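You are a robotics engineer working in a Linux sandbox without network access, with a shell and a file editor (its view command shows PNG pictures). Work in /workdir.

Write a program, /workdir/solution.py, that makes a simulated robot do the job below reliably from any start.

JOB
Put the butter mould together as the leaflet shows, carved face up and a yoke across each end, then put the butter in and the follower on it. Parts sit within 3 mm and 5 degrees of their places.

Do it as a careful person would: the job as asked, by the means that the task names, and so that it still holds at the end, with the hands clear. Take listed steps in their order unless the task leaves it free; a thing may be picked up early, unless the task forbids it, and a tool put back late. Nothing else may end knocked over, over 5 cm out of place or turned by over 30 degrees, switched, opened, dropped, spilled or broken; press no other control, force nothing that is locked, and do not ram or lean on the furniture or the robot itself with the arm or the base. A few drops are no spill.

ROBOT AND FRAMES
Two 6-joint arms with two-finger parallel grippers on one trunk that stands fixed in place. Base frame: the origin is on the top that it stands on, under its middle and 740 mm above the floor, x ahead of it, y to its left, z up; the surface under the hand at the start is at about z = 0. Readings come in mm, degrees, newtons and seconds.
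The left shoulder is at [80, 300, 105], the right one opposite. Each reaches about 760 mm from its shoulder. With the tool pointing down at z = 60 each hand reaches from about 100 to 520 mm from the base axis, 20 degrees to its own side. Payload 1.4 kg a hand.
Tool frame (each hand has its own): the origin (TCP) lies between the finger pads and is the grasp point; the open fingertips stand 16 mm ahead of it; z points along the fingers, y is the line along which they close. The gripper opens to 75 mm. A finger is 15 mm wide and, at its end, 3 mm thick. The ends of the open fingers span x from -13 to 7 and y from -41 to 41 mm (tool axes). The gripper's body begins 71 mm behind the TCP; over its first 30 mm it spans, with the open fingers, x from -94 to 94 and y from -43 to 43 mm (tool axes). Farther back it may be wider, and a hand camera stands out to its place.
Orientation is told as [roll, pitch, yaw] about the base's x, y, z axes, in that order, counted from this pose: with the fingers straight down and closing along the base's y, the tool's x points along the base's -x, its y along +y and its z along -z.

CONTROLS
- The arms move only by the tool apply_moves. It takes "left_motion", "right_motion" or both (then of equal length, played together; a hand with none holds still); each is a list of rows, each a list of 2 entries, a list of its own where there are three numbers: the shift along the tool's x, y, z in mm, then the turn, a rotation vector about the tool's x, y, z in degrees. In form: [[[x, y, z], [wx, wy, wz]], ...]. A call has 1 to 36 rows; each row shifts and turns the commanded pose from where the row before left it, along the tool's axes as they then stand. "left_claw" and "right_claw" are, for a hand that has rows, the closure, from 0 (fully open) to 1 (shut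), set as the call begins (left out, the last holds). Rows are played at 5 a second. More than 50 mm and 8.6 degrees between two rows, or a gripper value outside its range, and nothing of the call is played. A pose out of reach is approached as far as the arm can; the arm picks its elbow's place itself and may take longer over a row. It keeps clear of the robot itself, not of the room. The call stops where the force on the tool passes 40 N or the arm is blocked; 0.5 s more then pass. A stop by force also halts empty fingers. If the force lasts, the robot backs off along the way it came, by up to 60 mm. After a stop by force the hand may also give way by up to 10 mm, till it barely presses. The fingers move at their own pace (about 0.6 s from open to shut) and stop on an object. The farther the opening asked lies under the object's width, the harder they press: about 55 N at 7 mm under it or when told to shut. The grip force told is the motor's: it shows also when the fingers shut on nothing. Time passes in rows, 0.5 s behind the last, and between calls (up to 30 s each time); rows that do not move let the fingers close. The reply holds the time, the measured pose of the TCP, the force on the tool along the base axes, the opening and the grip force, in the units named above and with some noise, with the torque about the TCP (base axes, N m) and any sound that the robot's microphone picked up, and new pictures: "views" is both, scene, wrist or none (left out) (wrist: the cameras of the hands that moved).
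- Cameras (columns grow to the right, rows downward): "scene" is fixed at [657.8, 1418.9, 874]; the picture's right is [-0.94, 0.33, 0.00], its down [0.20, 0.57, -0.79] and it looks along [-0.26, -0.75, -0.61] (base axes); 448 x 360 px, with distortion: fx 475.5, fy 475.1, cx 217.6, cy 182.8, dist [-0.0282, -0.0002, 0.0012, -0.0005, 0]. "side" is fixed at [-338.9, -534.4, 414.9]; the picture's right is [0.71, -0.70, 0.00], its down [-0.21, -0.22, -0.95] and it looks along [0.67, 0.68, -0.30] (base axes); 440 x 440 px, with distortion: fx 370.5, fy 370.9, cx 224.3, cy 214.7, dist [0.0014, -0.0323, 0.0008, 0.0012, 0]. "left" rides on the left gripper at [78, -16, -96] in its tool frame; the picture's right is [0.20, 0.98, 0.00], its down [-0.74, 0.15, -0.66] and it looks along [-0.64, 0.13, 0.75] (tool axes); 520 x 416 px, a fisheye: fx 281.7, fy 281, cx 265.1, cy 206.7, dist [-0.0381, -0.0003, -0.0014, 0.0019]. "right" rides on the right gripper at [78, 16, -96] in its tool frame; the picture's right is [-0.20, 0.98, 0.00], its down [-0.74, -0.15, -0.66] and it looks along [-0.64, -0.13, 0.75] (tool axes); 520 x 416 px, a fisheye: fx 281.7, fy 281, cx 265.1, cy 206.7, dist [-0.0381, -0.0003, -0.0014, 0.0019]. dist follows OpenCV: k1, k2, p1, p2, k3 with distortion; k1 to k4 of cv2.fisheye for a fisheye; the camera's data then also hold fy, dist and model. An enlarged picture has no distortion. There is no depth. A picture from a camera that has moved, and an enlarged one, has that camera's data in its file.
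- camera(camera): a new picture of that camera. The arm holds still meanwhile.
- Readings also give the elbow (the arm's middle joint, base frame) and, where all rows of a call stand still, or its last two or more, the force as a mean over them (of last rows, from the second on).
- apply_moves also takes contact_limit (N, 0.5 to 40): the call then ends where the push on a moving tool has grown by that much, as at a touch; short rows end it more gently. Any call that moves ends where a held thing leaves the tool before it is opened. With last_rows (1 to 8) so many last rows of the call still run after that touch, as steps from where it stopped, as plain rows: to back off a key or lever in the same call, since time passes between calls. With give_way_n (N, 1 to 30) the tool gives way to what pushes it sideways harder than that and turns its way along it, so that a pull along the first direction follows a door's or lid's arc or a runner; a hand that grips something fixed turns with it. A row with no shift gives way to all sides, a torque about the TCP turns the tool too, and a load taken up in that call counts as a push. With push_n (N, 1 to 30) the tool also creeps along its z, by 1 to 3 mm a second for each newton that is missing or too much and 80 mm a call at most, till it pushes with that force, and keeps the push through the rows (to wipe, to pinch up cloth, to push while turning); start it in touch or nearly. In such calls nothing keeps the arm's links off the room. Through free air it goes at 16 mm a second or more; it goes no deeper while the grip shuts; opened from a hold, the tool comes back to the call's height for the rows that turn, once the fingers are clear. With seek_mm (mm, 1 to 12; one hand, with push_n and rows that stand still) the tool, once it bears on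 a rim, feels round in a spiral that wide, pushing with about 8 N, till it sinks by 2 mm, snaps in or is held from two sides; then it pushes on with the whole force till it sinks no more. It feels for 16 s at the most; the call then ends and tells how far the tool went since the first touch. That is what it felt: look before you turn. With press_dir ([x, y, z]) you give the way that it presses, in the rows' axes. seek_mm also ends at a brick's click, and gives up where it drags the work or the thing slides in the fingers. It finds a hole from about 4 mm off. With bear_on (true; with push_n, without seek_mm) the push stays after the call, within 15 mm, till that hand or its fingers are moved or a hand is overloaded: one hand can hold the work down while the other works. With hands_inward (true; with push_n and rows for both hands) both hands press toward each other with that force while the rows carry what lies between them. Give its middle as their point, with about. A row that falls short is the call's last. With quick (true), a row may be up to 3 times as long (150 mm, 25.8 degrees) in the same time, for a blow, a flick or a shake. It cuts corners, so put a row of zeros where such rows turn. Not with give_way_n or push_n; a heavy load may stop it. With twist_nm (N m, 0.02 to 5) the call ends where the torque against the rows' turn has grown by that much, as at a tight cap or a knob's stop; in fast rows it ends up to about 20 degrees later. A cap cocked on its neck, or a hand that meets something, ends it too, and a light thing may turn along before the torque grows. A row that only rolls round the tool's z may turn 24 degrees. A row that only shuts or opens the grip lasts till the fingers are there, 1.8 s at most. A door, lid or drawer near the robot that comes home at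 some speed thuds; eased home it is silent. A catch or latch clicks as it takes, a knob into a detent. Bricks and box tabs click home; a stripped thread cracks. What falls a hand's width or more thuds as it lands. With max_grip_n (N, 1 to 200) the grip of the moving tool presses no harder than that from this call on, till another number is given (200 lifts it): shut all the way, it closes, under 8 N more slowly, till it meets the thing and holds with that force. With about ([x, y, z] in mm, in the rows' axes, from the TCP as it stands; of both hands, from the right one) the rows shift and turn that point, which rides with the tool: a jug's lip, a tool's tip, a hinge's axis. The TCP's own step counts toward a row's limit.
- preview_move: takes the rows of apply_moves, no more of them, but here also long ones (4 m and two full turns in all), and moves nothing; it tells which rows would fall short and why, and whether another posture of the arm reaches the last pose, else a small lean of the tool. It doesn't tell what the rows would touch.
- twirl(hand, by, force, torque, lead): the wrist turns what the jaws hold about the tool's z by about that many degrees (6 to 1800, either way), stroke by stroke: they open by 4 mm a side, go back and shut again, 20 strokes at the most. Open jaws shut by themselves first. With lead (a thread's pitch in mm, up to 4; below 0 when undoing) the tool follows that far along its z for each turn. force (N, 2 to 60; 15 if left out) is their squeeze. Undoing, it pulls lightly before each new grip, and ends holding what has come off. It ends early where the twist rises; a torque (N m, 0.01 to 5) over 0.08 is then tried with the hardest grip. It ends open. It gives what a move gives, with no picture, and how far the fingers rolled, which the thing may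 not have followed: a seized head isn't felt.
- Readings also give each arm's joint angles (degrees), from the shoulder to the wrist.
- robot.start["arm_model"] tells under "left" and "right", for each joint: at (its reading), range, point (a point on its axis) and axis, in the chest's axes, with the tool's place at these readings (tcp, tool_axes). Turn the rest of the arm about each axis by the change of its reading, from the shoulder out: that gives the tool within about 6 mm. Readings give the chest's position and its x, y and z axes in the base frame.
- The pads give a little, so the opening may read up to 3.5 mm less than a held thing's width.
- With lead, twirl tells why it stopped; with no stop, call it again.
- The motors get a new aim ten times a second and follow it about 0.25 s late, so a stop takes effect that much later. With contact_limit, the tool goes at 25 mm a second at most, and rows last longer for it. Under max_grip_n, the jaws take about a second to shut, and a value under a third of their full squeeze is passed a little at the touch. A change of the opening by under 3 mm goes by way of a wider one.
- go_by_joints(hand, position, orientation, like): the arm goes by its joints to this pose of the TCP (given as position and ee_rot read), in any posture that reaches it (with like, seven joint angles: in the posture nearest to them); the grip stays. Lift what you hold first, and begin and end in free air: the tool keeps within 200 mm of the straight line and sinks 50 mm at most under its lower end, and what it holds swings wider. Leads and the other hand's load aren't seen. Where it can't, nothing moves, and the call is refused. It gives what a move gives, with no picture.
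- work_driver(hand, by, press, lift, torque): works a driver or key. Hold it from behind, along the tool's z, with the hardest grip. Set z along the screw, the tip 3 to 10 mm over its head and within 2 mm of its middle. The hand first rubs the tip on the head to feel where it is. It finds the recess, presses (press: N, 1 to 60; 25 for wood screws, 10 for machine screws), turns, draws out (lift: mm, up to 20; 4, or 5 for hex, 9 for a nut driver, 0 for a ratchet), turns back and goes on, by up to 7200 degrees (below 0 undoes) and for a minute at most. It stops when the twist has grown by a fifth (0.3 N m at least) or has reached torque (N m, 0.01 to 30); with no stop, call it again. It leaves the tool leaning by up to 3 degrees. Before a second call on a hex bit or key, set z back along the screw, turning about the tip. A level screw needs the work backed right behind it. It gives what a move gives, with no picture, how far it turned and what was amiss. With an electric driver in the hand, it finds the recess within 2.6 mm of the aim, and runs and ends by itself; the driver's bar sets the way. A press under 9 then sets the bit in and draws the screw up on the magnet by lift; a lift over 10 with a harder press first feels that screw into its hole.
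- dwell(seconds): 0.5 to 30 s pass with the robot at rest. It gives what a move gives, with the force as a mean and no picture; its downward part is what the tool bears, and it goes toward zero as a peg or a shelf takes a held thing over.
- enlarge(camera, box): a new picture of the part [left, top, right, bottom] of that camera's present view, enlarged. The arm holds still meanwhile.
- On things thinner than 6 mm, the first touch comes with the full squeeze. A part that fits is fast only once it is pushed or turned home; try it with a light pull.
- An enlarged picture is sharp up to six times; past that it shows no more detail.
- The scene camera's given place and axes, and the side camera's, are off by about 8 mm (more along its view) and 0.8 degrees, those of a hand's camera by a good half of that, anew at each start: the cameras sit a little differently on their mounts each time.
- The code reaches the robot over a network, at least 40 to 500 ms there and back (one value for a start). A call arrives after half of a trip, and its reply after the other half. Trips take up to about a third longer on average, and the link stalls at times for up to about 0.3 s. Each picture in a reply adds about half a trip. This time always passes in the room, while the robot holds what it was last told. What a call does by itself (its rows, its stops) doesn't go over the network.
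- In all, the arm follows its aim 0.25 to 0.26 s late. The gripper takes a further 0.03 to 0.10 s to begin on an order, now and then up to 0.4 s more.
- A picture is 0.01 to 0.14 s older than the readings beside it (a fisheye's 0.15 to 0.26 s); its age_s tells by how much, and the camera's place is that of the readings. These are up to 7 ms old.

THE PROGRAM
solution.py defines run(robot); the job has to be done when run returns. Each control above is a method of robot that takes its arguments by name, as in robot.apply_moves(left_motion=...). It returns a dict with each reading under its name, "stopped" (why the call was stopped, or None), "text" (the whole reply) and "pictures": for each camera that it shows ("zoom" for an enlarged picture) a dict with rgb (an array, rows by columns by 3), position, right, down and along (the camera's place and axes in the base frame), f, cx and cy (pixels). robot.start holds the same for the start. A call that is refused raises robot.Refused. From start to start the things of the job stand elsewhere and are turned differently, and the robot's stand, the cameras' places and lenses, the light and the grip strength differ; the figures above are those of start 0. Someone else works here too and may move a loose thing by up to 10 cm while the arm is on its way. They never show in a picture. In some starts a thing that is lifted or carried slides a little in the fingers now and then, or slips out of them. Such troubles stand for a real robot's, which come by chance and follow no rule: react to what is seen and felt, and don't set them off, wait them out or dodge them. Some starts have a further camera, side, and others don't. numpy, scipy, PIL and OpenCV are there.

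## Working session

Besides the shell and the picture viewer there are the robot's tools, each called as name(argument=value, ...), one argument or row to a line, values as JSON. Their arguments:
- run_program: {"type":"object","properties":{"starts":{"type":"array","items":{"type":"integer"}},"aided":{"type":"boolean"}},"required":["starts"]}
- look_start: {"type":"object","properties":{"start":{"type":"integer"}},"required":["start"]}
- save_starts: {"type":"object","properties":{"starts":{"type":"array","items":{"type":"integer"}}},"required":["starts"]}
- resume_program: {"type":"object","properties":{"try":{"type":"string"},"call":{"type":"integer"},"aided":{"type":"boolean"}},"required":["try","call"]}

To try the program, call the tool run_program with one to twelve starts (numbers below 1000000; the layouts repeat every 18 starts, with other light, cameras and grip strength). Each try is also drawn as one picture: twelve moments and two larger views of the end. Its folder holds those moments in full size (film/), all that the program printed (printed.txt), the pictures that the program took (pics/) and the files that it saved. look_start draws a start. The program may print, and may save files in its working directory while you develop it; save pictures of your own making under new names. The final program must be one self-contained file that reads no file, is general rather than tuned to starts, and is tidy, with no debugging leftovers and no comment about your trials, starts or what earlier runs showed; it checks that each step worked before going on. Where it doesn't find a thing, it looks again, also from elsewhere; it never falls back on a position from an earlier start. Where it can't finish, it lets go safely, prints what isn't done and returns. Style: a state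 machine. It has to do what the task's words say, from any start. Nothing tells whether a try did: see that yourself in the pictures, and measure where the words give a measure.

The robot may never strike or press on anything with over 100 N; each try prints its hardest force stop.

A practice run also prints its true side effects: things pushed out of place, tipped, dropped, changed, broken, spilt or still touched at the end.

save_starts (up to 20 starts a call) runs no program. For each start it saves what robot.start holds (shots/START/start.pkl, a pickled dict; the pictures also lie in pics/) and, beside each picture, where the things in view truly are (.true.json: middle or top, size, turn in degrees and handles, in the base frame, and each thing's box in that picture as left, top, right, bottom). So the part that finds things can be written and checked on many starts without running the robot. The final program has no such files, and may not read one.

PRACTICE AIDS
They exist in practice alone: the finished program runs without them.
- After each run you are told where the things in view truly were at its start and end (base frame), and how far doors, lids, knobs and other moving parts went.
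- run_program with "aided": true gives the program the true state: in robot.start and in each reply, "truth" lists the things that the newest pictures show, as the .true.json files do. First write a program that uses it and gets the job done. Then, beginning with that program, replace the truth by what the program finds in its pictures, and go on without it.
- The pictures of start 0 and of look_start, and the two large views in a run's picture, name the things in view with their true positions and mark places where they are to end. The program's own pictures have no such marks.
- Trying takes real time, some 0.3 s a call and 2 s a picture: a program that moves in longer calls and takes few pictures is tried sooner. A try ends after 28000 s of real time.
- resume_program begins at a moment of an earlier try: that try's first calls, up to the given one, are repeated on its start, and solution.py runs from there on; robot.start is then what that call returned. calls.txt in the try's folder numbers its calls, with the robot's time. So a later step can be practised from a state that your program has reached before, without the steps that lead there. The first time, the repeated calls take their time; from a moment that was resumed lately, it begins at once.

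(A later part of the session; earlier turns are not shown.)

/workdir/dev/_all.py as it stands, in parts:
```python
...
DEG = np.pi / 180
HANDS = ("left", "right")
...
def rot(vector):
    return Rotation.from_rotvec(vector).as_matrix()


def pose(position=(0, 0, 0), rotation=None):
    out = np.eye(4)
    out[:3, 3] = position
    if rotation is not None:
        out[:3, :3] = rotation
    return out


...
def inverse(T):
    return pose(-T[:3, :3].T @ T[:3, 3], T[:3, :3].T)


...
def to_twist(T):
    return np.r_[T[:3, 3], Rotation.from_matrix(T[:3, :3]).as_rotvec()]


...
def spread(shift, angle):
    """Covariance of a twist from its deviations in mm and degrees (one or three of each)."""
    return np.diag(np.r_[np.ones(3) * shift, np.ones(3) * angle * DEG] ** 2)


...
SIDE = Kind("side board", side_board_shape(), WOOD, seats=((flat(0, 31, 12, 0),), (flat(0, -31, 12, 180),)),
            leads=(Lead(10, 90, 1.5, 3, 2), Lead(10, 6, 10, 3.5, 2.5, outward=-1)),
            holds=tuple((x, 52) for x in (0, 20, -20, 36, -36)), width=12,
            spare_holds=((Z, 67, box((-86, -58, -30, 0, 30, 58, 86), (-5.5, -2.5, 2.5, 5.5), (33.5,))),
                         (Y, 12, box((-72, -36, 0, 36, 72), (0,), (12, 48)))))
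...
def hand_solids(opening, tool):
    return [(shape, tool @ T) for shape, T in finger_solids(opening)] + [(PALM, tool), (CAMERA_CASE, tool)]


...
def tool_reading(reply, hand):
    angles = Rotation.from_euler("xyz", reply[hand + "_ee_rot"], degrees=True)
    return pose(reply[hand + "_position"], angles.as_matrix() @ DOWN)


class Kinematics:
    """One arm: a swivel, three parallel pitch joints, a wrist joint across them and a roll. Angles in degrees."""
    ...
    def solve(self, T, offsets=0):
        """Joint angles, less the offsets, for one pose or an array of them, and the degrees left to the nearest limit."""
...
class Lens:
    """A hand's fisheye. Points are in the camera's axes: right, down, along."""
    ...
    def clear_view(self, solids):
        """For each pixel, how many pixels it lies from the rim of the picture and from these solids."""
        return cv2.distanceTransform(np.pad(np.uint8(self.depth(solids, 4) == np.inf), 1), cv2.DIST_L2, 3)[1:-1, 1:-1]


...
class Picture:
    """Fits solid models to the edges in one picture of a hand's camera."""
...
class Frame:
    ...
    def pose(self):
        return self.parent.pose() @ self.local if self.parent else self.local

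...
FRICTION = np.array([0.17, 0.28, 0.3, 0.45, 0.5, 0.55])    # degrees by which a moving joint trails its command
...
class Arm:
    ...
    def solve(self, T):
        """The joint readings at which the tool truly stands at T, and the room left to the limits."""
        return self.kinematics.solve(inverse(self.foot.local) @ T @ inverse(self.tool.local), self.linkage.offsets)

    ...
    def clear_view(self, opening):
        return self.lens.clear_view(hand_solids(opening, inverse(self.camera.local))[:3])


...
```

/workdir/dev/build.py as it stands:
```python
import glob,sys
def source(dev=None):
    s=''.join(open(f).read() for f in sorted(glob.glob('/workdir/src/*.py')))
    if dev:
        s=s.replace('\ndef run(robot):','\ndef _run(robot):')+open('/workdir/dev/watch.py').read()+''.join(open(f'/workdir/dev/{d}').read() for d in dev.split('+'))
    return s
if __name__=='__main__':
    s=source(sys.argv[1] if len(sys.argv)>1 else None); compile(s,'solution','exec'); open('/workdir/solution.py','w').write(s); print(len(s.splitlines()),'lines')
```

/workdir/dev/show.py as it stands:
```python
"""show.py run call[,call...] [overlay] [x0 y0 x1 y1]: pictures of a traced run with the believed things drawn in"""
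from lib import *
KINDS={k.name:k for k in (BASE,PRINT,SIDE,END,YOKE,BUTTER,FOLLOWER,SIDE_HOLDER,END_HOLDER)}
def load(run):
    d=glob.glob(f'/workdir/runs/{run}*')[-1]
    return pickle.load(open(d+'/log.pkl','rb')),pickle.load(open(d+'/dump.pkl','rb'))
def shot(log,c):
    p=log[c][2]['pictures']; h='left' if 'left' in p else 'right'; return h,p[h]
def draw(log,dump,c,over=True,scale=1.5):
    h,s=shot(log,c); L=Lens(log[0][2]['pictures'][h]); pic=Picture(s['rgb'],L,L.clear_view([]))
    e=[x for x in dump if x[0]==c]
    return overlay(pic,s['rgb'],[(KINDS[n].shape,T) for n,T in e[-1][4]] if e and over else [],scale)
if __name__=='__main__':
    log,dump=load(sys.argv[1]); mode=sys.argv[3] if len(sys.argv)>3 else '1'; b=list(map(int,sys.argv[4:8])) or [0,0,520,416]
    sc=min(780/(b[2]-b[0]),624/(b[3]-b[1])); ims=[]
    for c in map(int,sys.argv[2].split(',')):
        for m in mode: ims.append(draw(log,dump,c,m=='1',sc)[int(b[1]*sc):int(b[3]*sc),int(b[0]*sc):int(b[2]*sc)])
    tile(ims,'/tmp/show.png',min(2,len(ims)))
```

View /tmp/show.png

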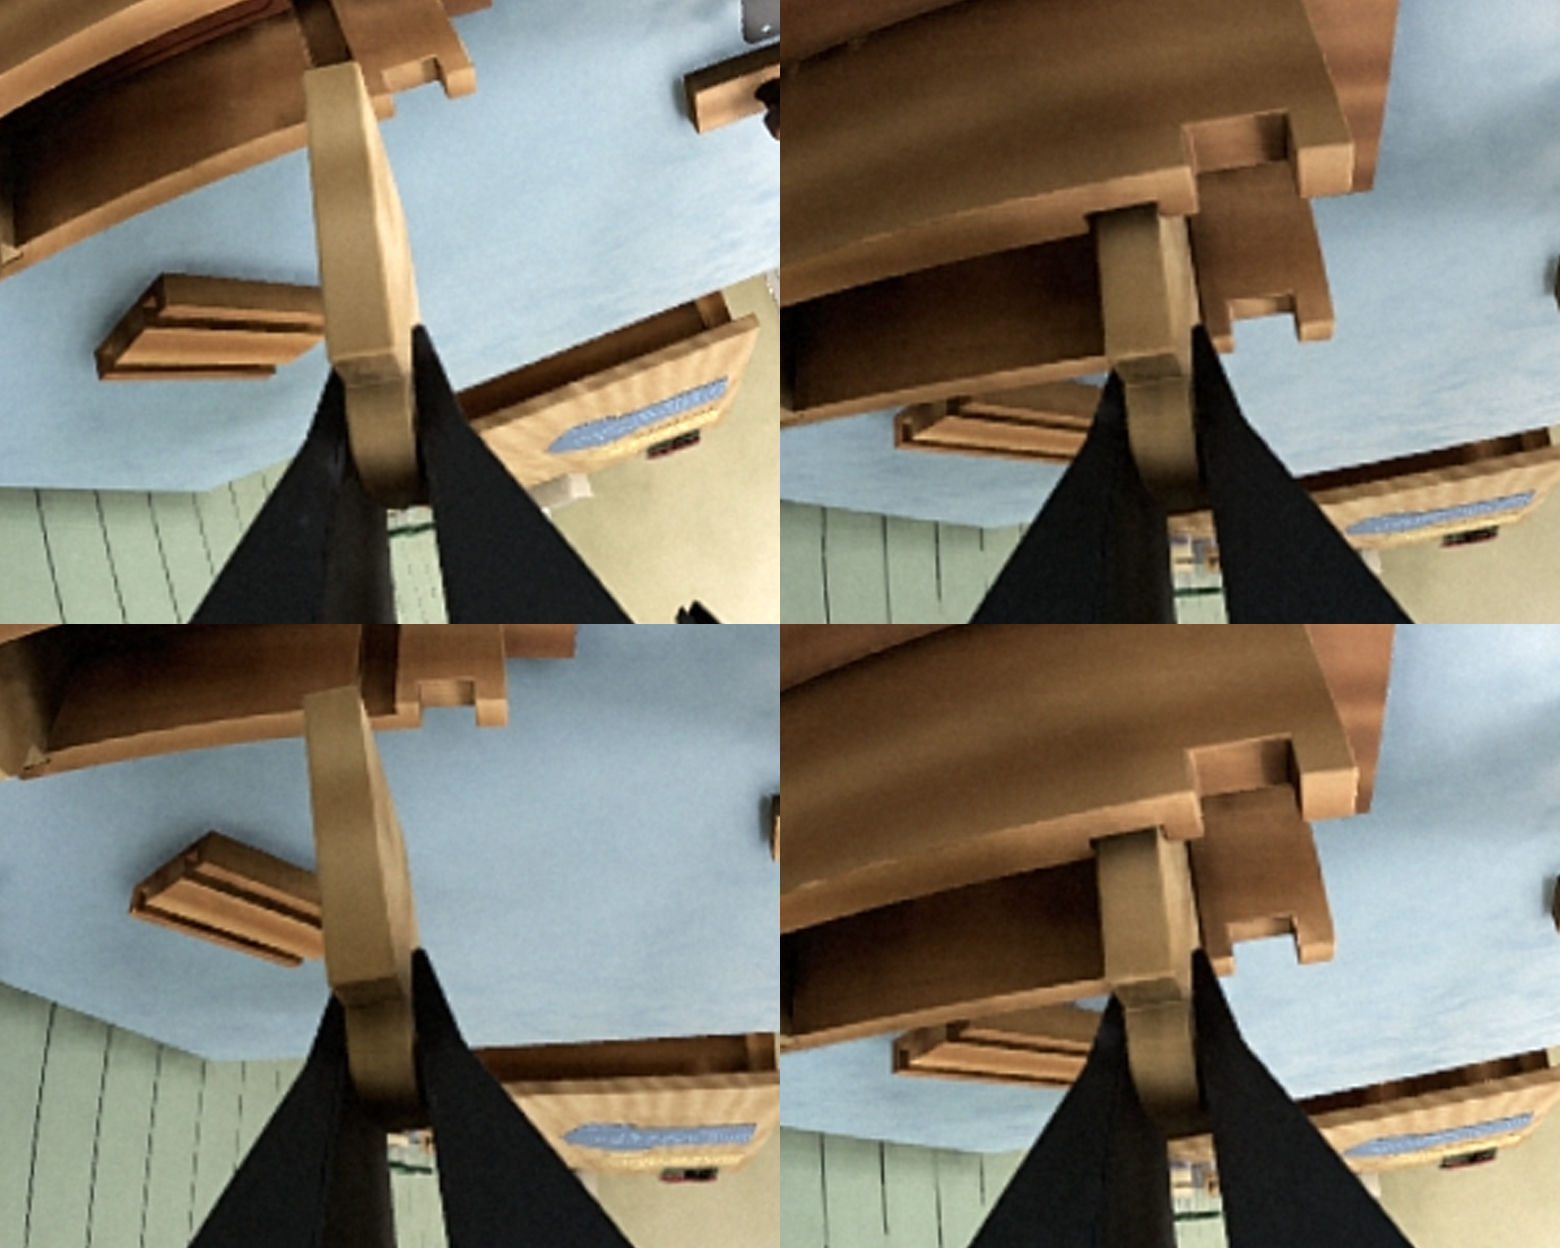

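```bash
cd /workdir/dev; cat > lean.py <<'E'
"""lean.py runs: lean of the seated side boards in each picture while end boards go in"""
from show import *
import re
for run in sys.argv[1:]:
    log,dump=load(run); T=open(glob.glob(f'/workdir/runs/{run}*')[-1]+'/trace.txt').read()
    st={}
    for m in re.finditer(r'\[(\d+) \d+s\] == (\w+) ?(.*)',T): st[int(m[1])]=(m[2],m[3])
    out=[]
    for c,h,_,_,things in dump:
        s=st[max(k for k in st if k<c)] if c>0 else ('','')
        if s[1]!='end board' or s[0] not in('INSERT','INSPECT'): continue
        try: h,sh=shot(log,c)
        except Exception: continue
        L=Lens(log[0][2]['pictures'][h]); pic=Picture(sh['rgb'],L,L.clear_view(hand_solids(10,inverse(pose([78,16*(1 if h=='right' else -1),-96])))[:0]))
        r=[]
        for i,(n,P) in enumerate(things):
            if n=='side board':
                fit=pic.fit(SIDE.shape,P,spread(0.8,[4,0.3,0.3]),[(KINDS[k].shape,Q) for j,(k,Q) in enumerate(things) if j!=i])
                r.append('%.1f'%(-to_twist(inverse(P)@fit.pose)[3]/DEG) if fit and fit.quality>.5 else '?')
        out.append('%d%s(%s)'%(c,'*' if s[0]=='INSERT' and c-1 in st else '',','.join(r)))
    print(run,' '.join(out))
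E
timeout 500 python3 lean.py 021_start310 021_start311 021_start312 021_start313 021_start314 021_start315
```

```text
021_start310 95*(0.1,0.1) 113(0.1,0.0) 118(0.1,0.0) 121(0.3,-0.1) 122(-0.5,-0.3) 138*(0.7,-0.1) 167*(0.1,-0.0) 182*(-0.0,-0.2) 199(0.1,3.8) 202*(0.3,-0.4) 219(3.2,4.8) 222*(-0.5,0.0) 240(1.2,6.1) 243*(-0.0,0.4) 260(1.6,5.1) 264*(0.2,-0.5) 282(1.8,4.8) 299*(-0.2,0.4)
021_start311 105*(0.4,-0.3) 128*(0.3,-0.1) 142(1.5,-0.1) 147(1.3,0.2) 150(0.2,0.2) 151(0.2,0.4) 170*(0.4,-0.1) 190*(0.5,0.0) 207(0.5,0.8) 212(1.6,0.6) 215(0.1,0.4) 216(-0.2,0.1)
021_start312 95*(-0.2,0.2) 110(-0.4,0.2) 115(-0.4,0.2) 118(-0.1,0.4) 119(-0.2,0.7) 126*(-0.1,0.3) 146*(0.1,0.3) 166*(-0.0,0.2) 209*(0.2,0.1) 225(-0.0,0.5) 230(0.3,0.2) 233(0.3,0.4) 234(-0.1,-0.4)
021_start313 97*(0.3,3.3) 118*(0.1,-0.1) 134(0.1,0.6) 139(0.2,0.5) 142(0.4,1.4) 143(?,-0.2) 153*(0.8,0.1) 173*(0.3,0.0) 192(-0.0,4.7) 195*(0.3,-0.2) 214(0.1,3.8) 217*(0.3,-0.1) 240(1.7,4.8) 243*(0.2,-0.1) 259(4.7,2.4) 273*(0.1,-0.1) 288(1.2,0.0) 293(0.4,0.4) 296(0.4,0.0) 297(-0.4,-2.1)
021_start314 101*(0.2,0.0) 124*(0.4,-0.2) 141(0.5,-0.1) 146(1.1,0.1) 149(-0.2,-0.0) 150(0.1,0.1) 151(-0.3,0.3) 158*(0.1,0.1) 179*(0.0,0.2) 199*(0.2,-0.5) 221(4.2,-0.7) 226(1.4,-0.1) 229(0.0,-0.0) 230(0.1,0.3)
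021_start315 123*(-0.1,0.0) 144*(-0.1,0.1) 162(0.1,0.9) 167(0.2,1.1) 170(-0.1,0.5) 171(-0.1,0.1) 186*(0.3,-0.2) 208*(0.2,-0.1) 227*(0.3,-0.2) 242(4.3,0.5) 245*(0.2,0.4) 262() 270() 271(-0.3,-0.3) 272(?,-0.4) 273(-0.4,-0.5) 274(-0.0,-0.6)
```

```bash
cd /workdir/dev; cat ../src/c_kinematics.py; cat lib.py | head -60; ls; python3 - <<'E'
import pickle
log=pickle.load(open('/workdir/runs/021_start313/log.pkl','rb'))
print(len(log), log[197][0], list(log[197][1]), list(log[197][2]))
E
```

```text
# ---------------------------------------------------------------- kinematics

DOWN = np.diag([-1.0, 1.0, -1.0])      # the tool's axes at roll = pitch = yaw = 0
JOINTS = [0, 1, 3, 4, 5, 6]            # the six of the seven listed joints that move


def tool_reading(reply, hand):
    angles = Rotation.from_euler("xyz", reply[hand + "_ee_rot"], degrees=True)
    return pose(reply[hand + "_position"], angles.as_matrix() @ DOWN)


class Kinematics:
    """One arm: a swivel, three parallel pitch joints, a wrist joint across them and a roll. Angles in degrees."""

    def __init__(self, start, hand):
        model = start["arm_model"][hand]
        at, self.limits, axis = (np.array(model[key], float)[JOINTS] for key in ("at", "range", "axis"))
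        point = np.array(model["point"])[JOINTS] + start["chest position"]
        outward = np.cross(axis[1], Z)
        self.signs = np.sign([axis[0, 2], axis[4] @ outward, axis[5, 2]])
        self.foot = np.r_[point[0, :2], point[1, 2]]
        self.shoulder = (point[1] - point[0]) @ outward
        self.upper, self.fore = np.linalg.norm(point[2:4] - point[1:3], axis=1)
        forearm = point[3] - point[2]
        self.crook = at[1] + at[2] - np.arctan2(forearm @ outward, forearm[2]) / DEG
        wrist = point[4] + axis[4] * ((point[5] - point[4]) @ axis[4])
        self.neck = np.linalg.norm(wrist - point[3])
        self.reach = np.array(model["tool_axes"]) @ (np.add(model["tcp"], start["chest position"]) - wrist)

    def chain(self, q):
        """The tool's pose, a point on each joint's axis, and the axes."""
        swivel = rot(Z * self.signs[0] * q[0] * DEG)
        links = [swivel @ rot(Y * a * DEG) for a in (q[1], q[1] + q[2] - self.crook, q[1] + q[2] + q[3] - 180)]
        across = links[2] @ rot(X * self.signs[1] * (q[4] - 90) * DEG)
        R = across @ rot(Z * self.signs[2] * q[5] * DEG) @ DOWN
        steps = [self.foot, swivel[:, 0] * self.shoulder, links[0][:, 2] * self.upper, links[1][:, 2] * self.fore,
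                 links[2][:, 2] * -self.neck, np.zeros(3)]
        points = np.cumsum(steps, axis=0)
        axes = [Z * self.signs[0], *[swivel[:, 1]] * 3, links[2][:, 0] * self.signs[1], across[:, 2] * self.signs[2]]
        return pose(points[5] + R @ self.reach, R), points, np.array(axes)

    def tool(self, q):
        return self.chain(q)[0]

    def jacobian(self, q):
        """The tool's twist for a degree of each joint."""
        T, points, axes = self.chain(q)
        return adjoint(inverse(T)) @ np.vstack([np.cross(points, axes).T, axes.T]) * DEG

    def solve(self, T, offsets=0):
        """Joint angles, less the offsets, for one pose or an array of them, and the degrees left to the nearest limit."""
        R = T[..., :3, :3]
        wrist = T[..., :3, 3] - R @ self.reach - self.foot
        swivel = np.arctan2(wrist[..., 1], wrist[..., 0])
        c, s = np.cos(swivel)[..., None], np.sin(swivel)[..., None]
        M = R @ DOWN
        first, second = c * M[..., 0, :] + s * M[..., 1, :], c * M[..., 1, :] - s * M[..., 0, :]
        pitch = np.arctan2(first[..., 2], M[..., 2, 2])
        across = -np.arcsin(np.clip(second[..., 2], -1, 1))
        roll = np.arctan2(second[..., 0], second[..., 1])
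        out = np.hypot(wrist[..., 0], wrist[..., 1]) - self.shoulder + self.neck * np.sin(pitch)
        up = wrist[..., 2] + self.neck * np.cos(pitch)
        cosine = (out ** 2 + up ** 2 - self.upper ** 2 - self.fore ** 2) / (2 * self.upper * self.fore)
        bend = np.arccos(np.clip(cosine, -1, 1))
        lift = np.arctan2(out, up) - np.arctan2(self.fore * np.sin(bend), self.upper + self.fore * np.cos(bend))
        elbow = bend / DEG + self.crook
        q = np.stack([self.signs[0] * swivel / DEG, lift / DEG, elbow, 180 + (pitch - lift) / DEG - elbow,
                      90 + self.signs[1] * across / DEG, self.signs[2] * roll / DEG], axis=-1) - offsets
        room = np.minimum(q - self.limits[:, 0], self.limits[:, 1] - q).min(-1)
        stretch = np.where(cosine < 1, (bend / DEG - 15) / 2, -100 * cosine)
        return q, np.minimum(room, stretch)
import os
for v in('OMP_NUM_THREADS','OPENBLAS_NUM_THREADS'): os.environ[v]='1'
import sys,pickle,time,glob,json
sys.path.insert(0,'/workdir/dev')
import build
open('/workdir/dev/_all.py','w').write(build.source())
from _all import *
cv2.setNumThreads(1)
np.set_printoptions(precision=2,suppress=True,linewidth=190)
def tile(ims,out,cols=2):
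    h=max(i.shape[0] for i in ims); w=max(i.shape[1] for i in ims); rows=-(-len(ims)//cols)
    W=np.zeros((rows*h,cols*w,3),np.uint8)
    for k,i in enumerate(ims): W[k//cols*h:k//cols*h+i.shape[0],k%cols*w:k%cols*w+i.shape[1]]=i
    cv2.imwrite(out,W[...,::-1])
def overlay(pic,rgb,items,scale=1.5,gain=1.3):
    im=cv2.resize(np.clip(rgb*gain,0,255).astype(np.uint8),None,fx=scale,fy=scale,interpolation=cv2.INTER_CUBIC)
    for k,(sh,T) in enumerate(items):
        for p in pic.creases_in_view(sh,T,[x for j,x in enumerate(items) if j!=k],3000)[0]:
            x,y=((p+0.5)*scale-0.5).round().astype(int); im[y,x]=(0,255,0)
    return im
def tw(T): return to_twist(T)/[1,1,1,DEG,DEG,DEG]
def truth(s):
    th={}
    for f in glob.glob(f'/workdir/shots/{s%18}/pics/*.true.json'):
        for t in json.load(open(f))['things']: th[(t['name'],tuple(t['centre']))]=t
    return list(th.values())
NAMES={'mould base':(BASE,0),'carved print block':(PRINT,0),'dark yoke':(YOKE,90),'block of cold butter':(BUTTER,0),'follower with a knob':(FOLLOWER,0),'side board holder':(SIDE_HOLDER,0),'end board holder':(END_HOLDER,90)}
def true_poses(s):
    return [(NAMES[t['name']][0],flat(*t['centre'][:2],max(0,t['centre'][2]-18) if 'butter' in t['name'] else 0,t['yaw']+NAMES[t['name']][1])) for t in truth(s) if t['name'] in NAMES]
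class Stub:
    Refused=RuntimeError
    def __init__(s,st): s.start=st
def true_scene(s):
    S=Scene(Stub(pickle.load(open(f'/workdir/shots/{s%18}/start.pkl','rb')))); left=true_poses(s)
    for t in S.things:
        if t.parent is None:
            k=next(i for i,(kk,G) in enumerate(left) if kk is t.kind); S.belief.place(t,None,left.pop(k)[1],spread(.5,.3)); t.lost=False
    S.table.limit=np.full(len(Tabletop.YS),645.)
    S.table.votes[:]=1
    for t in truth(s):
        if t['name']=='leaflet':
            T=flat(*t['centre'][:2],0,t['yaw']); P=apply(T,[(u,-t['size'][1]/2,0) for u in(-t['size'][0]/2,t['size'][0]/2)]); P=P[np.argsort(P[:,1])]
            m=(Tabletop.YS>P[0,1]-30)&(Tabletop.YS<P[1,1]+30); S.table.limit[m]=np.interp(Tabletop.YS[m],P[:,1],P[:,0])-8
    return S
ASKED=[0]
_real=np.vstack([surface_points(Shape.of(box((-94,9),(-25,25),(-101,-68)),box((-70,-15),(-40,40),(-240,-68))),12),surface_points(CAMERA_CASE,18)])
def fake_oracle(arm,T):
    ASKED[0]+=1; P=apply(T,np.vstack([_real,finger_points(75)]))
    return gap_to_post(arm.kinematics.foot+5*Z,56,P)>0 and gap_to_post(np.array([20,0,30]),55,P)>0 and gap_to_post(np.array([0,0,500]),30,P)>0
_all.py
anch.py
anch2.py
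anch3.py
anch4.py
armfit.py
bench.pkl
bench.py
bfound.pkl
build.py
c_kin.py
cams.py
cast.py
det.py
detall.py
drops.py
dropshow.py
edges.py
exp1.py
exp2.py
exp3.py
exp4.py
fallen.py
feas.py
feas2.py
fing.py
fing2.py
fit1.pkl
fit1.py
fit2.py
found.pkl
hue1.py
hue2.py
ins.py
ins2.py
insp.py
kin0.py
lag.py
layouts.py
lean.py
lib.py
m1.png
m2.png
miss.py
mkbench.py
mkposes.py
mock0.py
mock1.py
mock2.py
mont.py
poses.py
replay.py
right1.py
right2.py
scen.py
scenes0.png
scenes1.png
sets.py
show.py
starts.pkl
survey1.py
t1.py
t2.py
t3.py
topview.py
trace.py
v0.py
watch.py
637 apply_moves ['views', 'right_motion'] ['stopped', 'text', 't', 'left_position', 'left_ee_rot', 'left_contact_force', 'left_ft_torque', 'left_grip_width', 'left_grip_force', 'left_joint angles', 'left_elbow', 'right_position', 'right_ee_rot', 'right_contact_force', 'right_ft_torque', 'right_grip_width', 'right_grip_force', 'right_joint angles', 'right_elbow', "right joints allow a turn about the tool's z of", 'chest position', 'chest axes', 'pictures']
```

```bash
cd /workdir/dev; cat lag.py; cat > lag2.py <<'E'
"""lag2.py run first last: commanded minus read joint angles"""
from lib import *
def series(run):
    log=pickle.load(open(glob.glob(f'/workdir/runs/{run}*')[-1]+'/log.pkl','rb')); st=log[0][2]
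    K={h:Kinematics(st,h) for h in HANDS}; C={h:tool_reading(st,h) for h in HANDS}; out=[]
    for c,(n,k,r) in enumerate(log):
        if n!='apply_moves' or not isinstance(r,dict): continue
        for h in HANDS:
            if h+'_motion' in k:
                path=[C[h]]
                for s,w in k[h+'_motion']: path.append(path[-1]@pose(s,rot(np.array(w)*DEG)))
                C[h]=path[-1]
                if r['stopped'] or any('out of reach' in key for key in r): C[h]=tool_reading(r,h)
                out.append((c,h,K[h].solve(np.array(path))[0],K[h].solve(tool_reading(r,h))[0],np.array(r[h+'_contact_force']),r[h+'_grip_width']))
    return out,K
if __name__=='__main__':
    S,K=series(sys.argv[1]); prev=None
    for c,h,Q,q,F,w in S:
        if int(sys.argv[2])<=c<=int(sys.argv[3]): print(c,h[0],len(Q)-1,'dcmd',Q[-1]-Q[0],'dread',q-prev,'lag',Q[-1]-q,'Fz %.0f'%F[2])
        prev=q
    print(q)
E
timeout 100 python3 lag2.py 021_start313 195 213
```

```text
from v0 import *
import c_kin
for run,h in(('006_start10','left'),('006_start8','right'),('005_start20','left')):
    log=pickle.load(open(f'/workdir/runs/{run}/log.pkl','rb')); st=log[0][2]; K=c_kin.Kinematics(st,h)
    cmd=c_kin.tool_reading(st,h); qp=K.solve(cmd)[0]; print(run,h); n=0
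    for nm,k,r in log[1:]:
        if nm!='apply_moves' or h+'_motion' not in k: continue
        for a,b in k[h+'_motion']: cmd=cmd@from_twist(np.r_[a,np.array(b)*DEG])
        qc=K.solve(cmd)[0]; q=K.solve(c_kin.tool_reading(r,h))[0]; n+=1
        if n<(48 if run=='006_start10' else 12): print('%2d'%len(k[h+'_motion']),'moved',' '.join('%7.2f'%v for v in q-qp),'| lead',' '.join('%5.2f'%v for v in qc-q),'| F',r[h+'_contact_force'],'t %.1f'%r['t'])
        qp=q
195 r 3 dcmd [-0.19  3.04 -1.56  1.43  0.16 -0.32] dread [-0.2   2.71 -0.85  1.19  0.32 -0.28] lag [ 0.05  0.65 -1.16  1.07  0.49 -0.53] Fz -2
196 r 14 dcmd [-0.02 -0.8   2.47 -1.69  0.   -0.01] dread [ 0.01  0.55 -0.   -0.23  0.46 -0.34] lag [ 0.02 -0.7   1.32 -0.39  0.03 -0.2 ] Fz 1
197 r 5 dcmd [-0.17 -1.87  6.23 -4.39  0.05 -0.37] dread [-0.15 -1.83  6.68 -3.63 -0.   -0.09] lag [ 0.01 -0.74  0.87 -1.15  0.09 -0.48] Fz 2
198 r 4 dcmd [ 0.44  2.89 -4.71  2.69  0.25  0.41] dread [ 0.48  2.45 -4.39  1.58  0.22  0.  ] lag [-0.04 -0.3   0.56 -0.05  0.13 -0.07] Fz -1
199 r 2 dcmd [-0.57 -1.05  1.48 -1.31 -0.48 -0.75] dread [-0.57 -0.83  1.73 -0.66 -0.14  0.01] lag [-0.04 -0.52  0.3  -0.71 -0.22 -0.83] Fz 1
200 r 2 dcmd [ 0.57  1.15 -1.65  1.38  0.48  0.78] dread [ 0.42  0.93 -2.08  0.3   0.03 -0.08] lag [ 0.12 -0.3   0.73  0.37  0.23  0.03] Fz 0
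201 r 7 dcmd [ -0.59 -11.02  20.97 -15.8   -1.12  -0.12] dread [ -0.36 -10.85  21.06 -15.39  -0.25   0.13] lag [-0.12 -0.47  0.64 -0.04 -0.65 -0.22] Fz 3
202 r 1 dcmd [ 0.43 -0.38  0.61 -0.23  0.25  0.35] dread [ 0.31 -0.22  0.32 -0.19 -0.01  0.03] lag [ 0.   -0.63  0.94 -0.08 -0.38  0.1 ] Fz 4
203 r 3 dcmd [ 0.38 -0.37  0.58 -0.18  0.86  0.64] dread [ 0.48 -0.42  0.8  -0.5   0.48  0.33] lag [-0.1  -0.57  0.71  0.24  0.    0.41] Fz 3
204 r 1 dcmd [-0.23 -0.19  0.3  -0.12 -0.13 -0.18] dread [-0.18 -0.11  0.56 -0.14 -0.02 -0.02] lag [-0.14 -0.65  0.45  0.26 -0.11  0.25] Fz 0
205 r 1 dcmd [ 0.28  0.78 -0.95  0.61  0.25  0.23] dread [ 0.12  0.54 -1.32  0.56  0.07  0.04] lag [ 0.01 -0.42  0.82  0.3   0.08  0.43] Fz -1
206 r 1 dcmd [ 0.01 -0.96  1.24 -0.7   0.02  0.01] dread [ 0.01 -0.48  1.44 -0.06  0.21  0.06] lag [ 0.01 -0.9   0.61 -0.34 -0.11  0.38] Fz 1
207 r 8 dcmd [ -4.91   2.9   -5.15   4.08 -11.71   2.13] dread [ -4.7    2.09  -4.73   3.   -10.84   2.14] lag [-0.2  -0.09  0.19  0.74 -0.97  0.38] Fz -1
208 r 1 dcmd [ 0.48 -0.83  1.04 -0.7   0.3   0.12] dread [ 0.24  0.05  0.1   0.43 -0.38 -0.02] lag [ 0.03 -0.97  1.13 -0.39 -0.3   0.51] Fz -0
209 r 1 dcmd [-0.57  0.94 -1.22  0.76 -0.37 -0.74] dread [-0.43  0.15 -0.36 -0.06 -0.17  0.01] lag [-0.1  -0.18  0.28  0.43 -0.5  -0.24] Fz -1
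210 r 1 dcmd [-0.02 -0.41  1.22 -1.42 -0.01 -0.05] dread [-0.2  -0.09  0.78 -0.01 -0.38 -0.07] lag [ 0.08 -0.5   0.71 -0.97 -0.13 -0.22] Fz 0
211 r 4 dcmd [-0.11 -0.03  2.36 -2.35 -0.06 -0.35] dread [-0.03  0.07  1.87 -2.12 -0.15 -0.  ] lag [ 0.   -0.6   1.19 -1.21 -0.04 -0.57] Fz 1
212 r 3 dcmd [-0.05 -0.44  2.08 -1.86 -0.03 -0.17] dread [ 0.15 -0.31  2.86 -2.38  0.16  0.02] lag [-0.2  -0.73  0.41 -0.69 -0.24 -0.76] Fz 1
213 r 3 dcmd [-0.06  0.13  1.68 -1.71 -0.04 -0.16] dread [-0.06 -0.05  1.7  -1.84 -0.07 -0.03] lag [-0.2  -0.55  0.39 -0.56 -0.21 -0.88] Fz 0
[-54.91  -8.17  77.42  71.34  90.21  -0.47]
```

```bash
cd /workdir/dev; cat > lag3.py <<'E'
from lag2 import *
rows=[]
for d in sorted(glob.glob('/workdir/runs/021*')+glob.glob('/workdir/runs/016*')):
    S,K=series(os.path.basename(d)); per=[[] for _ in range(6)]
    for a,b in zip(S,S[1:]):
        if a[1]!=b[1] or b[0]!=a[0]+1 or len(b[2])>9 or len(a[2])>9 or np.abs(b[3]-a[3]).max()>8 or max(abs(a[4][2]),abs(b[4][2]))>3.5 or b[5]>60: continue
        for j in range(6):
            da,db=a[2][-1,j]-a[2][0,j],b[2][-1,j]-b[2][0,j]; la,lb=a[2][-1,j]-a[2][-2,j],b[2][-1,j]-b[2][-2,j]
            if da*db<0 and min(abs(da),abs(db))>2*FRICTION[j] and la*da>0 and lb*db>0:
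                f=np.sign(db)*((b[2][-1,j]-b[3][j])-(a[2][-1,j]-a[3][j]))/2
                per[j].append(f); rows.append((j,f,abs(la),abs(lb),len(b[2])-1,b[3][2]))
    print(d[-3:],' '.join('%5.2f±%.2f(%2d)'%(np.median(p),np.std(p),len(p)) if p else '       -       ' for p in per))
R=np.array(rows)
for j in range(6):
    r=R[R[:,0]==j]; v=(r[:,2]+r[:,3])/2
    print(j,'by last step:',' '.join('%.1f-%.1f: %.2f±%.2f(%d)'%(a,b,np.median(r[m,1]),np.std(r[m,1]),m.sum()) for a,b in((0,.25),(.25,.5),(.5,.8),(.8,1.3),(1.3,9)) for m in[(v>a)&(v<=b)] if m.sum()>3))
E
timeout 550 python3 lag3.py
```

```text
300  0.08±0.04(40)  0.34±0.15(18)  0.40±0.27(24)  0.53±0.19(17)        -               -       
301  0.09±0.06(25)  0.14±0.12(15)  0.11±0.11(14)  0.34±0.20( 2)        -         0.47±0.00( 1)
302  0.09±0.05(28)  0.23±0.11(16)  0.16±0.14(22)  0.46±0.17( 8)        -         0.71±0.00( 1)
303  0.08±0.04(22)  0.32±0.09(21)  0.31±0.16(23)  0.69±0.24( 4)        -               -       
304  0.08±0.04(19)  0.30±0.09(15)  0.30±0.12(19)  0.59±0.03( 2)        -               -       
305  0.05±0.04(19)  0.28±0.06( 9)  0.22±0.09(18)  0.43±0.25( 7)        -               -       
306  0.15±0.05( 4)  0.12±0.01( 2)  0.21±0.09( 2)  0.55±0.00( 1)        -         0.63±0.00( 1)
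307  0.09±0.06(20)  0.30±0.12(10)  0.26±0.21(21)  0.49±0.22(10)        -         0.54±0.11( 3)
310  0.05±0.10(10)  0.07±0.07( 5)  0.13±0.08( 5)  0.62±0.00( 1)        -         0.56±0.14( 2)
311  0.08±0.05(23)  0.20±0.06(12)  0.17±0.12(16)  0.60±0.09( 4)        -         0.72±0.12( 2)
312  0.09±0.06(25)  0.18±0.07(24)  0.21±0.10(26)  0.56±0.16( 7)        -         0.59±0.04( 4)
313  0.07±0.06(57)  0.24±0.16(37)  0.20±0.21(43)  0.46±0.12(16)        -         0.68±0.09( 9)
314  0.08±0.06(32)  0.19±0.12(15)  0.18±0.17(27)  0.59±0.29( 8)        -         0.61±0.05( 2)
315  0.07±0.06(34)  0.19±0.17(23)  0.19±0.25(33)  0.27±0.28( 4)        -         0.80±0.00( 1)
0 by last step: 0.0-0.2: 0.07±0.05(81) 0.2-0.5: 0.08±0.05(192) 0.5-0.8: 0.08±0.06(80) 0.8-1.3: 0.09±0.07(4)
1 by last step: 0.0-0.2: 0.17±0.13(45) 0.2-0.5: 0.28±0.14(58) 0.5-0.8: 0.26±0.13(79) 0.8-1.3: 0.23±0.15(40)
2 by last step: 0.0-0.2: 0.26±0.10(8) 0.2-0.5: 0.19±0.15(92) 0.5-0.8: 0.22±0.19(93) 0.8-1.3: 0.24±0.20(89) 1.3-9.0: 0.40±0.36(11)
3 by last step: 0.2-0.5: 0.51±0.24(39) 0.5-0.8: 0.58±0.18(29) 0.8-1.3: 0.52±0.15(18) 1.3-9.0: 0.42±0.07(5)
4 by last step: 
5 by last step: 0.0-0.2: 0.59±0.08(4) 0.2-0.5: 0.63±0.11(10) 0.5-0.8: 0.68±0.09(8)
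```

```bash
cd /workdir; sed -n '/^\[143 /,/^\[190 /p' runs/021_start312/trace.txt | cut -c1-130
```

```text
[143 311s]    glide want [ 0.   0.  47.4] got [-6.6  1.8 50.2] [-0.1  1.4 -0.1] F [-1.3 -0.5 10.4]
[143 311s] !! Setback the end board did not go in
[143 311s] == RECOVER end board
[144 312s]    glide want [-5.1  3.9 66. ] got [-7.3  0.8 67.2] [ 0.3  1.5 -5.6] F [ 1.4  1.2 -1.4]
[144 312s] == CARRY end board
[145 314s]   track base True s1.0 q0.90 [-0.9  1.6 -0.   0.3  0.2 -0.2]
[145 314s]   track end board True s2.8 q0.72 [ 1.4 -0.4  1.4  0.  -3.4 -0.3] q0.77 [ 5.7 -0.1  1.6  0.  -6.6  0. ]
[145 314s] == INSERT end board
[146 316s]   track base True s2.1 q0.89 [-1.  -1.7  0.4 -0.1  0.2 -0.1]
[146 316s]   track end board True s1.3 q0.71 [ 1.7 -0.2  0.6  0.  -1.2 -0. ] q0.74 [ 6.1  0.1  2.1 -0.1 -3.3  0.5]
[147 320s]    settle want [-2.  -2.5 66. ] got [-2.4 -2.5 66.4] [9.8 5.1 0.3] F [ 1.1 -0.9  0.5]
[148 322s]    glide want [-2.  -2.5 53.5] got [-1.5 -1.5 54.2] [10.   5.1  0.6] F [ 1.4 -1.8  1. ]
[149 323s]    glide want [ 0.6 -3.3 53.5] got [ 2.7 -3.5 54.4] [10.1  4.7  0.6] F [-1.7  0.3 -0.3]
[150 324s]    glide want [-0.8 -2.5 53.5] got [ 0.5 -2.3 53.7] [10.1  4.8  0.6] F [ 1.2 -0.7  0.6]
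[151 326s]    glide want [-0.8 -2.5 53.5] got [-1.1 -1.5 53.6] [ 9.8  0.1 -0. ] F [ 0.4 -0.3  0. ]
[152 327s]    glide want [ 0.4 -3.2 53.5] got [ 1.5 -3.4 53.5] [ 9.9  0.  -0.1] F [-1.   0.9 -0.5]
[153 328s]    glide want [-0.4  1.9 53.5] got [ 1.   2.7 53.6] [10.1  0.   0.2] F [ 0.7 -0.2  0.8]
[154 331s]    glide want [-0.4  1.9 53.5] got [ 2.2  0.3 53.7] [ 0.5 -0.4 -0.1] F [-1.5  0.1 -1.5]
[155 332s]    glide want [-1.7  3.3 53.5] got [ 0.4  3.1 53.8] [ 0.4 -0.3  0.2] F [ 0.8 -2.7 -0.5]
[156 333s]    glide want [-1.7  2.5 53.5] got [-0.3  2.2 53.5] [ 0.3 -0.2  0.1] F [-0.9  1.9 -2. ]
[157 334s]    glide want [-1.7  1.5 51.5] got [-0.2  2.1 52.5] [-0.1 -0.1 -0. ] F [0.7 0.6 9.7]
[158 335s]    glide want [-0.8 -0.2 43.6] got [ 5.7  1.3 47.7] [-0.2 -1.6  0. ] F [ 1.7  1.  11.9]
[159 340s]    glide want [ 1.2 -1.6 44.4] got [ 5.3 -0.  46.2] [-0.2 -0.6 -0.8] F [0.  1.5 1.9]
[160 341s]    glide want [ 0.   0.  43.6] got [ 5.2  0.8 46.4] [ 0.2 -1.1 -0.2] F [ 1.8 -1.   8.3]
[161 343s]    glide want [-2.1 -0.4 34.8] got [10.8 -0.8 41.6] [ 0.2 -2.9 -0. ] F [2.4 0.7 9.9]
[162 348s]    glide want [ 1.6 -2.  37.6] got [10.6 -1.2 40.4] [-0.2 -1.6 -0.8] F [-0.2  0.4 -0.1]
[163 349s]    glide want [ 0.   0.  34.8] got [11.3 -0.5 39.8] [ 0.3 -2.3 -0.3] F [ 2.  -0.4  9. ]
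[163 349s] !! Setback the end board did not go in
[163 349s] == RECOVER end board
[164 351s]    glide want [11.3 -0.5 68.3] got [14.8 -3.  68.8] [ 1.  -2.9 -0.2] F [-1.4  1.3 -1.8]
[164 351s] == CARRY end board
[165 353s]   track base True s0.3 q0.87 [ 0.1  0.6  0.1  0.1 -0.  -0.2]
[165 353s]   track end board True s10.1 q0.48 [ 1.1 -0.8  1.7  0.1  0.4  0.1] q0.71 [ 15.8  -1.   -2.3  -0.4 -14.1  -0.6]
[165 353s] == INSERT end board
[166 355s]   track base True s0.3 q0.80 [-1.3 -1.4 -0.1 -0.2  0.2 -0.1] q0.83 [-1.2 -1.3  0.1 -0.2  0.3 -0.1]
[166 355s]   track end board True s1.3 q0.72 [ 2.  -0.3 -0.3 -0.2 -2.8 -0. ] q0.76 [ 4.  -0.2  0.9 -0.3 -4.8 -0. ]
[167 359s]    settle want [-2.  -2.5 66. ] got [-4.3 -2.  66.3] [9.7 5.2 0.5] F [ 0.3 -0.  -0.3]
[168 361s]    glide want [-2.  -2.5 53.5] got [-0.7 -3.1 53.9] [10.   5.1  0.3] F [-0.5  0.9  0.8]
[169 362s]    glide want [-0.  -2.1 53.5] got [ 1.1 -3.7 52.4] [9.9 5.1 0.3] F [-1.1  0.6  0.4]
[170 363s]    glide want [-0.1 -1.2 53.5] got [-0.5 -0.6 53.1] [10.   5.   0.4] F [ 0.8 -2.  -0.4]
[171 364s]    glide want [ 1.1 -2.8 53.5] got [ 1.  -3.  53.2] [9.9 5.1 0.4] F [ 0.5  1.8 -0.1]
[172 366s]    glide want [ 1.1 -2.8 53.5] got [-0.3 -2.5 53.3] [9.5 0.2 0.3] F [ 1.7  0.2 -1.6]
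[173 367s]    glide want [ 1.6 -2.7 53.5] got [ 1.2 -2.  53.5] [ 9.6 -0.1 -0. ] F [ 0.5 -1.4 -1.5]
[174 368s]    glide want [ 1.6  1.8 53.5] got [ 2.3  3.5 52.8] [ 9.7 -0.2 -0.2] F [ 1.2 -1.  -1.4]
[175 370s]    glide want [ 0.1  0.5 53.5] got [ 0.1  1.6 53.1] [ 9.7 -0.3  0.1] F [ 1.2 -0.6 -0.8]
[176 372s]    glide want [ 0.1  0.5 53.5] got [ 0.6 -1.6 52.9] [ 0.2 -0.1  0.1] F [-0.4  1.4  0.6]
[177 373s]    glide want [ 0.   3.4 53.5] got [-0.4  3.6 53.9] [-0.2  0.  -0.1] F [ 0.5  0.  -2. ]
[178 374s]    glide want [ 0.8  2.1 53.5] got [ 1.2  0.5 53.2] [-0.2  0.1  0.2] F [-0.9  1.   0.3]
[179 375s]    glide want [ 0.2  2.4 51.5] got [ 1.2  0.3 51.2] [-0.2 -0.   0.3] F [0.5 0.2 0.4]
[180 376s]    glide want [-0.5  1.  42.8] got [-1.9 -0.  45.1] [-0.2  0.6 -0. ] F [ 0.1 -0.4  7. ]
[181 377s]    glide want [ 0.5  0.5 34.4] got [-8.5  1.9 39.9] [-0.4  2.4  0. ] F [-0.5 -0.1 10.5]
[182 383s]    glide want [ 1.2 -1.6 38.6] got [-3.3  2.1 40.2] [-1.   1.  -0.7] F [-1.3  0.6  1.8]
[183 384s]    glide want [ 0.   0.  34.4] got [-9.9  2.3 37.7] [-0.6  2.4  0.2] F [-0.3 -0.8  9.3]
[184 389s]    glide want [ 1.6 -2.  36.4] got [-2.4 -0.3 37.4] [-0.4  1.1 -1. ] F [-1.7  0.8  1.4]
[185 390s]    glide want [ 0.   0.  34.4] got [-5.   0.1 35.6] [ 0.1  1.3 -0.4] F [ 1.4 -2.8  5.8]
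[186 392s]    glide want [ 2.  -0.1 26. ] got [-9.9  0.4 30.3] [0.  2.7 0.1] F [-2.1 -0.6  8.6]
[186 392s] !! Setback the end board did not go in
[186 392s] == RECOVER end board
[187 393s]    glide want [-9.8  0.4 66. ] got [-11.4   3.3  65.6] [-0.8  3.   0.1] F [ 1.3 -2.  -0.4]
[187 393s] == CARRY end board
[188 395s]   track base True s0.9 q0.75 [ 0.5  1.6 -0.1 -0.2 -0.1 -0.1] q0.68 [ 0.5  1.6 -0.  -0.2 -0.1  0. ]
[188 395s]   track end board False s0.0 q0.46 [ 3.3 -0.9  0.7 -0.2 -0.4 -0.4] q0.59 [11.8 -0.6  2.7 -0.3 -9.  -0.4]
[188 395s] !! Setback the end board is not in the hand as it should be
[188 395s] == RECOVER end board
[189 397s]    glide want [-0.6 -0.8 92. ] got [-0.4 -0.7 92.1] [ 9.3  4.7 -1. ] F [ 0.4 -0.7 -1.2]
[189 397s] == CARRY end board
[190 399s]   track base True s0.7 q0.71 [ 0.1 -0.9  0.2 -0.3 -0.   0.2] q0.75 [ 0.1 -0.9  0.3 -0.   0.1  0.5]
```

```bash
cd /workdir/dev; cat > rubs.py <<'E'
import sys,re,glob,collections
C=collections.defaultdict(list)
for d in sorted(glob.glob('/workdir/runs/0[12]*')):
    if int(d.split('/')[-1][:3])<11 or '017_' in d: continue
    try: T=open(d+'/trace.txt').read()
    except Exception: continue
    for m in re.finditer(r'\[(\d+) \d+s\] == INSERT ([^\n]*)\n(.*?)(?===|\Z)',T,re.S):
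        b=m[3]; miss=re.findall(r'MISS \[(.*?)\]',T[max(0,m.start()-120):m.start()]); miss=bool(miss and any(float(v) for v in miss[0].split()))
        n=len(re.findall(r'want \[ ?1\.[26] +-(?:1\.6|2\. )',b)); 
        C[m[2],miss].append((n,'!!' not in b,d.split('/')[-1][:3]+'_'+d.split('start')[-1]+':'+m[1]))
for k,v in sorted(C.items()):
    print(k,'n',len(v),'no rub ok',sum(n==0 and o for n,o,_ in v),'no rub fail',sum(n==0 and not o for n,o,_ in v),'rub ok',[w+'/%d'%n for n,o,w in v if n and o],'rub fail',sum(n>0 and not o for n,o,_ in v))
E
python3 rubs.py
```

```text
('butter', False) n 20 no rub ok 15 no rub fail 5 rub ok [] rub fail 0
('butter', True) n 5 no rub ok 3 no rub fail 2 rub ok [] rub fail 0
('end board', False) n 65 no rub ok 38 no rub fail 21 rub ok ['016_300:137/1', '016_306:105/1'] rub fail 4
('end board', True) n 12 no rub ok 2 no rub fail 5 rub ok [] rub fail 5
('follower', False) n 22 no rub ok 15 no rub fail 5 rub ok ['016_304:256/2', '021_315:515/1'] rub fail 0
('print block', False) n 35 no rub ok 34 no rub fail 1 rub ok [] rub fail 0
('side board', False) n 68 no rub ok 51 no rub fail 17 rub ok [] rub fail 0
('yoke', False) n 45 no rub ok 37 no rub fail 8 rub ok [] rub fail 0
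('yoke', True) n 5 no rub ok 0 no rub fail 5 rub ok [] rub fail 0
```

```bash
cd /workdir/dev; python3 - <<'E'
import re
s=open('rubs.py').read()
s=s.replace("""n=len(re.findall(r'want \\[ ?1\\.[26] +-(?:1\\.6|2\\. )',b)); ""","""L=re.findall(r'\\[\\d+ (\\d+)s\\]    (glide|settle) want',b); n=sum(int(y[0])-int(x[0])>=5 and y[1]=='glide' for x,y in zip(L,L[1:]))""")
s=s.replace("'no rub fail',sum(n==0 and not o for n,o,_ in v)","'no rub fail',[w for n,o,w in v if n==0 and not o][:20]")
open('rubs.py','w').write(s)
E
python3 rubs.py
```

```text
('butter', False) n 20 no rub ok 15 no rub fail ['021_312:363', '021_312:376', '021_312:399', '021_315:375'] rub ok [] rub fail 1
('butter', True) n 5 no rub ok 3 no rub fail ['021_312:341', '021_315:359'] rub ok [] rub fail 0
('end board', False) n 65 no rub ok 37 no rub fail ['011_108:118', '011_108:128', '011_108:138', '011_108:148', '011_108:159', '011_110:125', '011_113:121', '011_113:131', '021_310:166', '021_310:181', '021_310:201', '021_310:221', '021_313:172', '021_313:194', '021_313:242', '021_315:226'] rub ok ['016_300:137/1', '016_306:105/1', '021_314:198/1'] rub fail 9
('end board', True) n 12 no rub ok 2 no rub fail [] rub ok [] rub fail 10
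('follower', False) n 22 no rub ok 16 no rub fail ['011_108:255', '021_315:460', '021_315:501'] rub ok ['021_315:515/1'] rub fail 2
('print block', False) n 35 no rub ok 34 no rub fail ['013_206:30'] rub ok [] rub fail 0
('side board', False) n 68 no rub ok 46 no rub fail ['011_107:46', '011_107:56', '011_107:66', '011_107:76', '011_107:86', '011_107:106', '011_107:116', '011_107:126', '011_108:57', '011_110:42', '011_110:70', '012_204:35', '012_204:52', '012_204:71', '013_209:167', '013_209:187', '015_210:80'] rub ok ['016_302:36/1', '016_303:41/1', '016_306:38/1', '016_306:68/1', '021_313:63/1'] rub fail 0
('yoke', False) n 45 no rub ok 37 no rub fail ['011_107:221', '011_110:158', '011_110:168', '011_110:178', '011_110:188', '011_110:198', '011_110:218'] rub ok [] rub fail 1
('yoke', True) n 5 no rub ok 0 no rub fail [] rub ok [] rub fail 5
```

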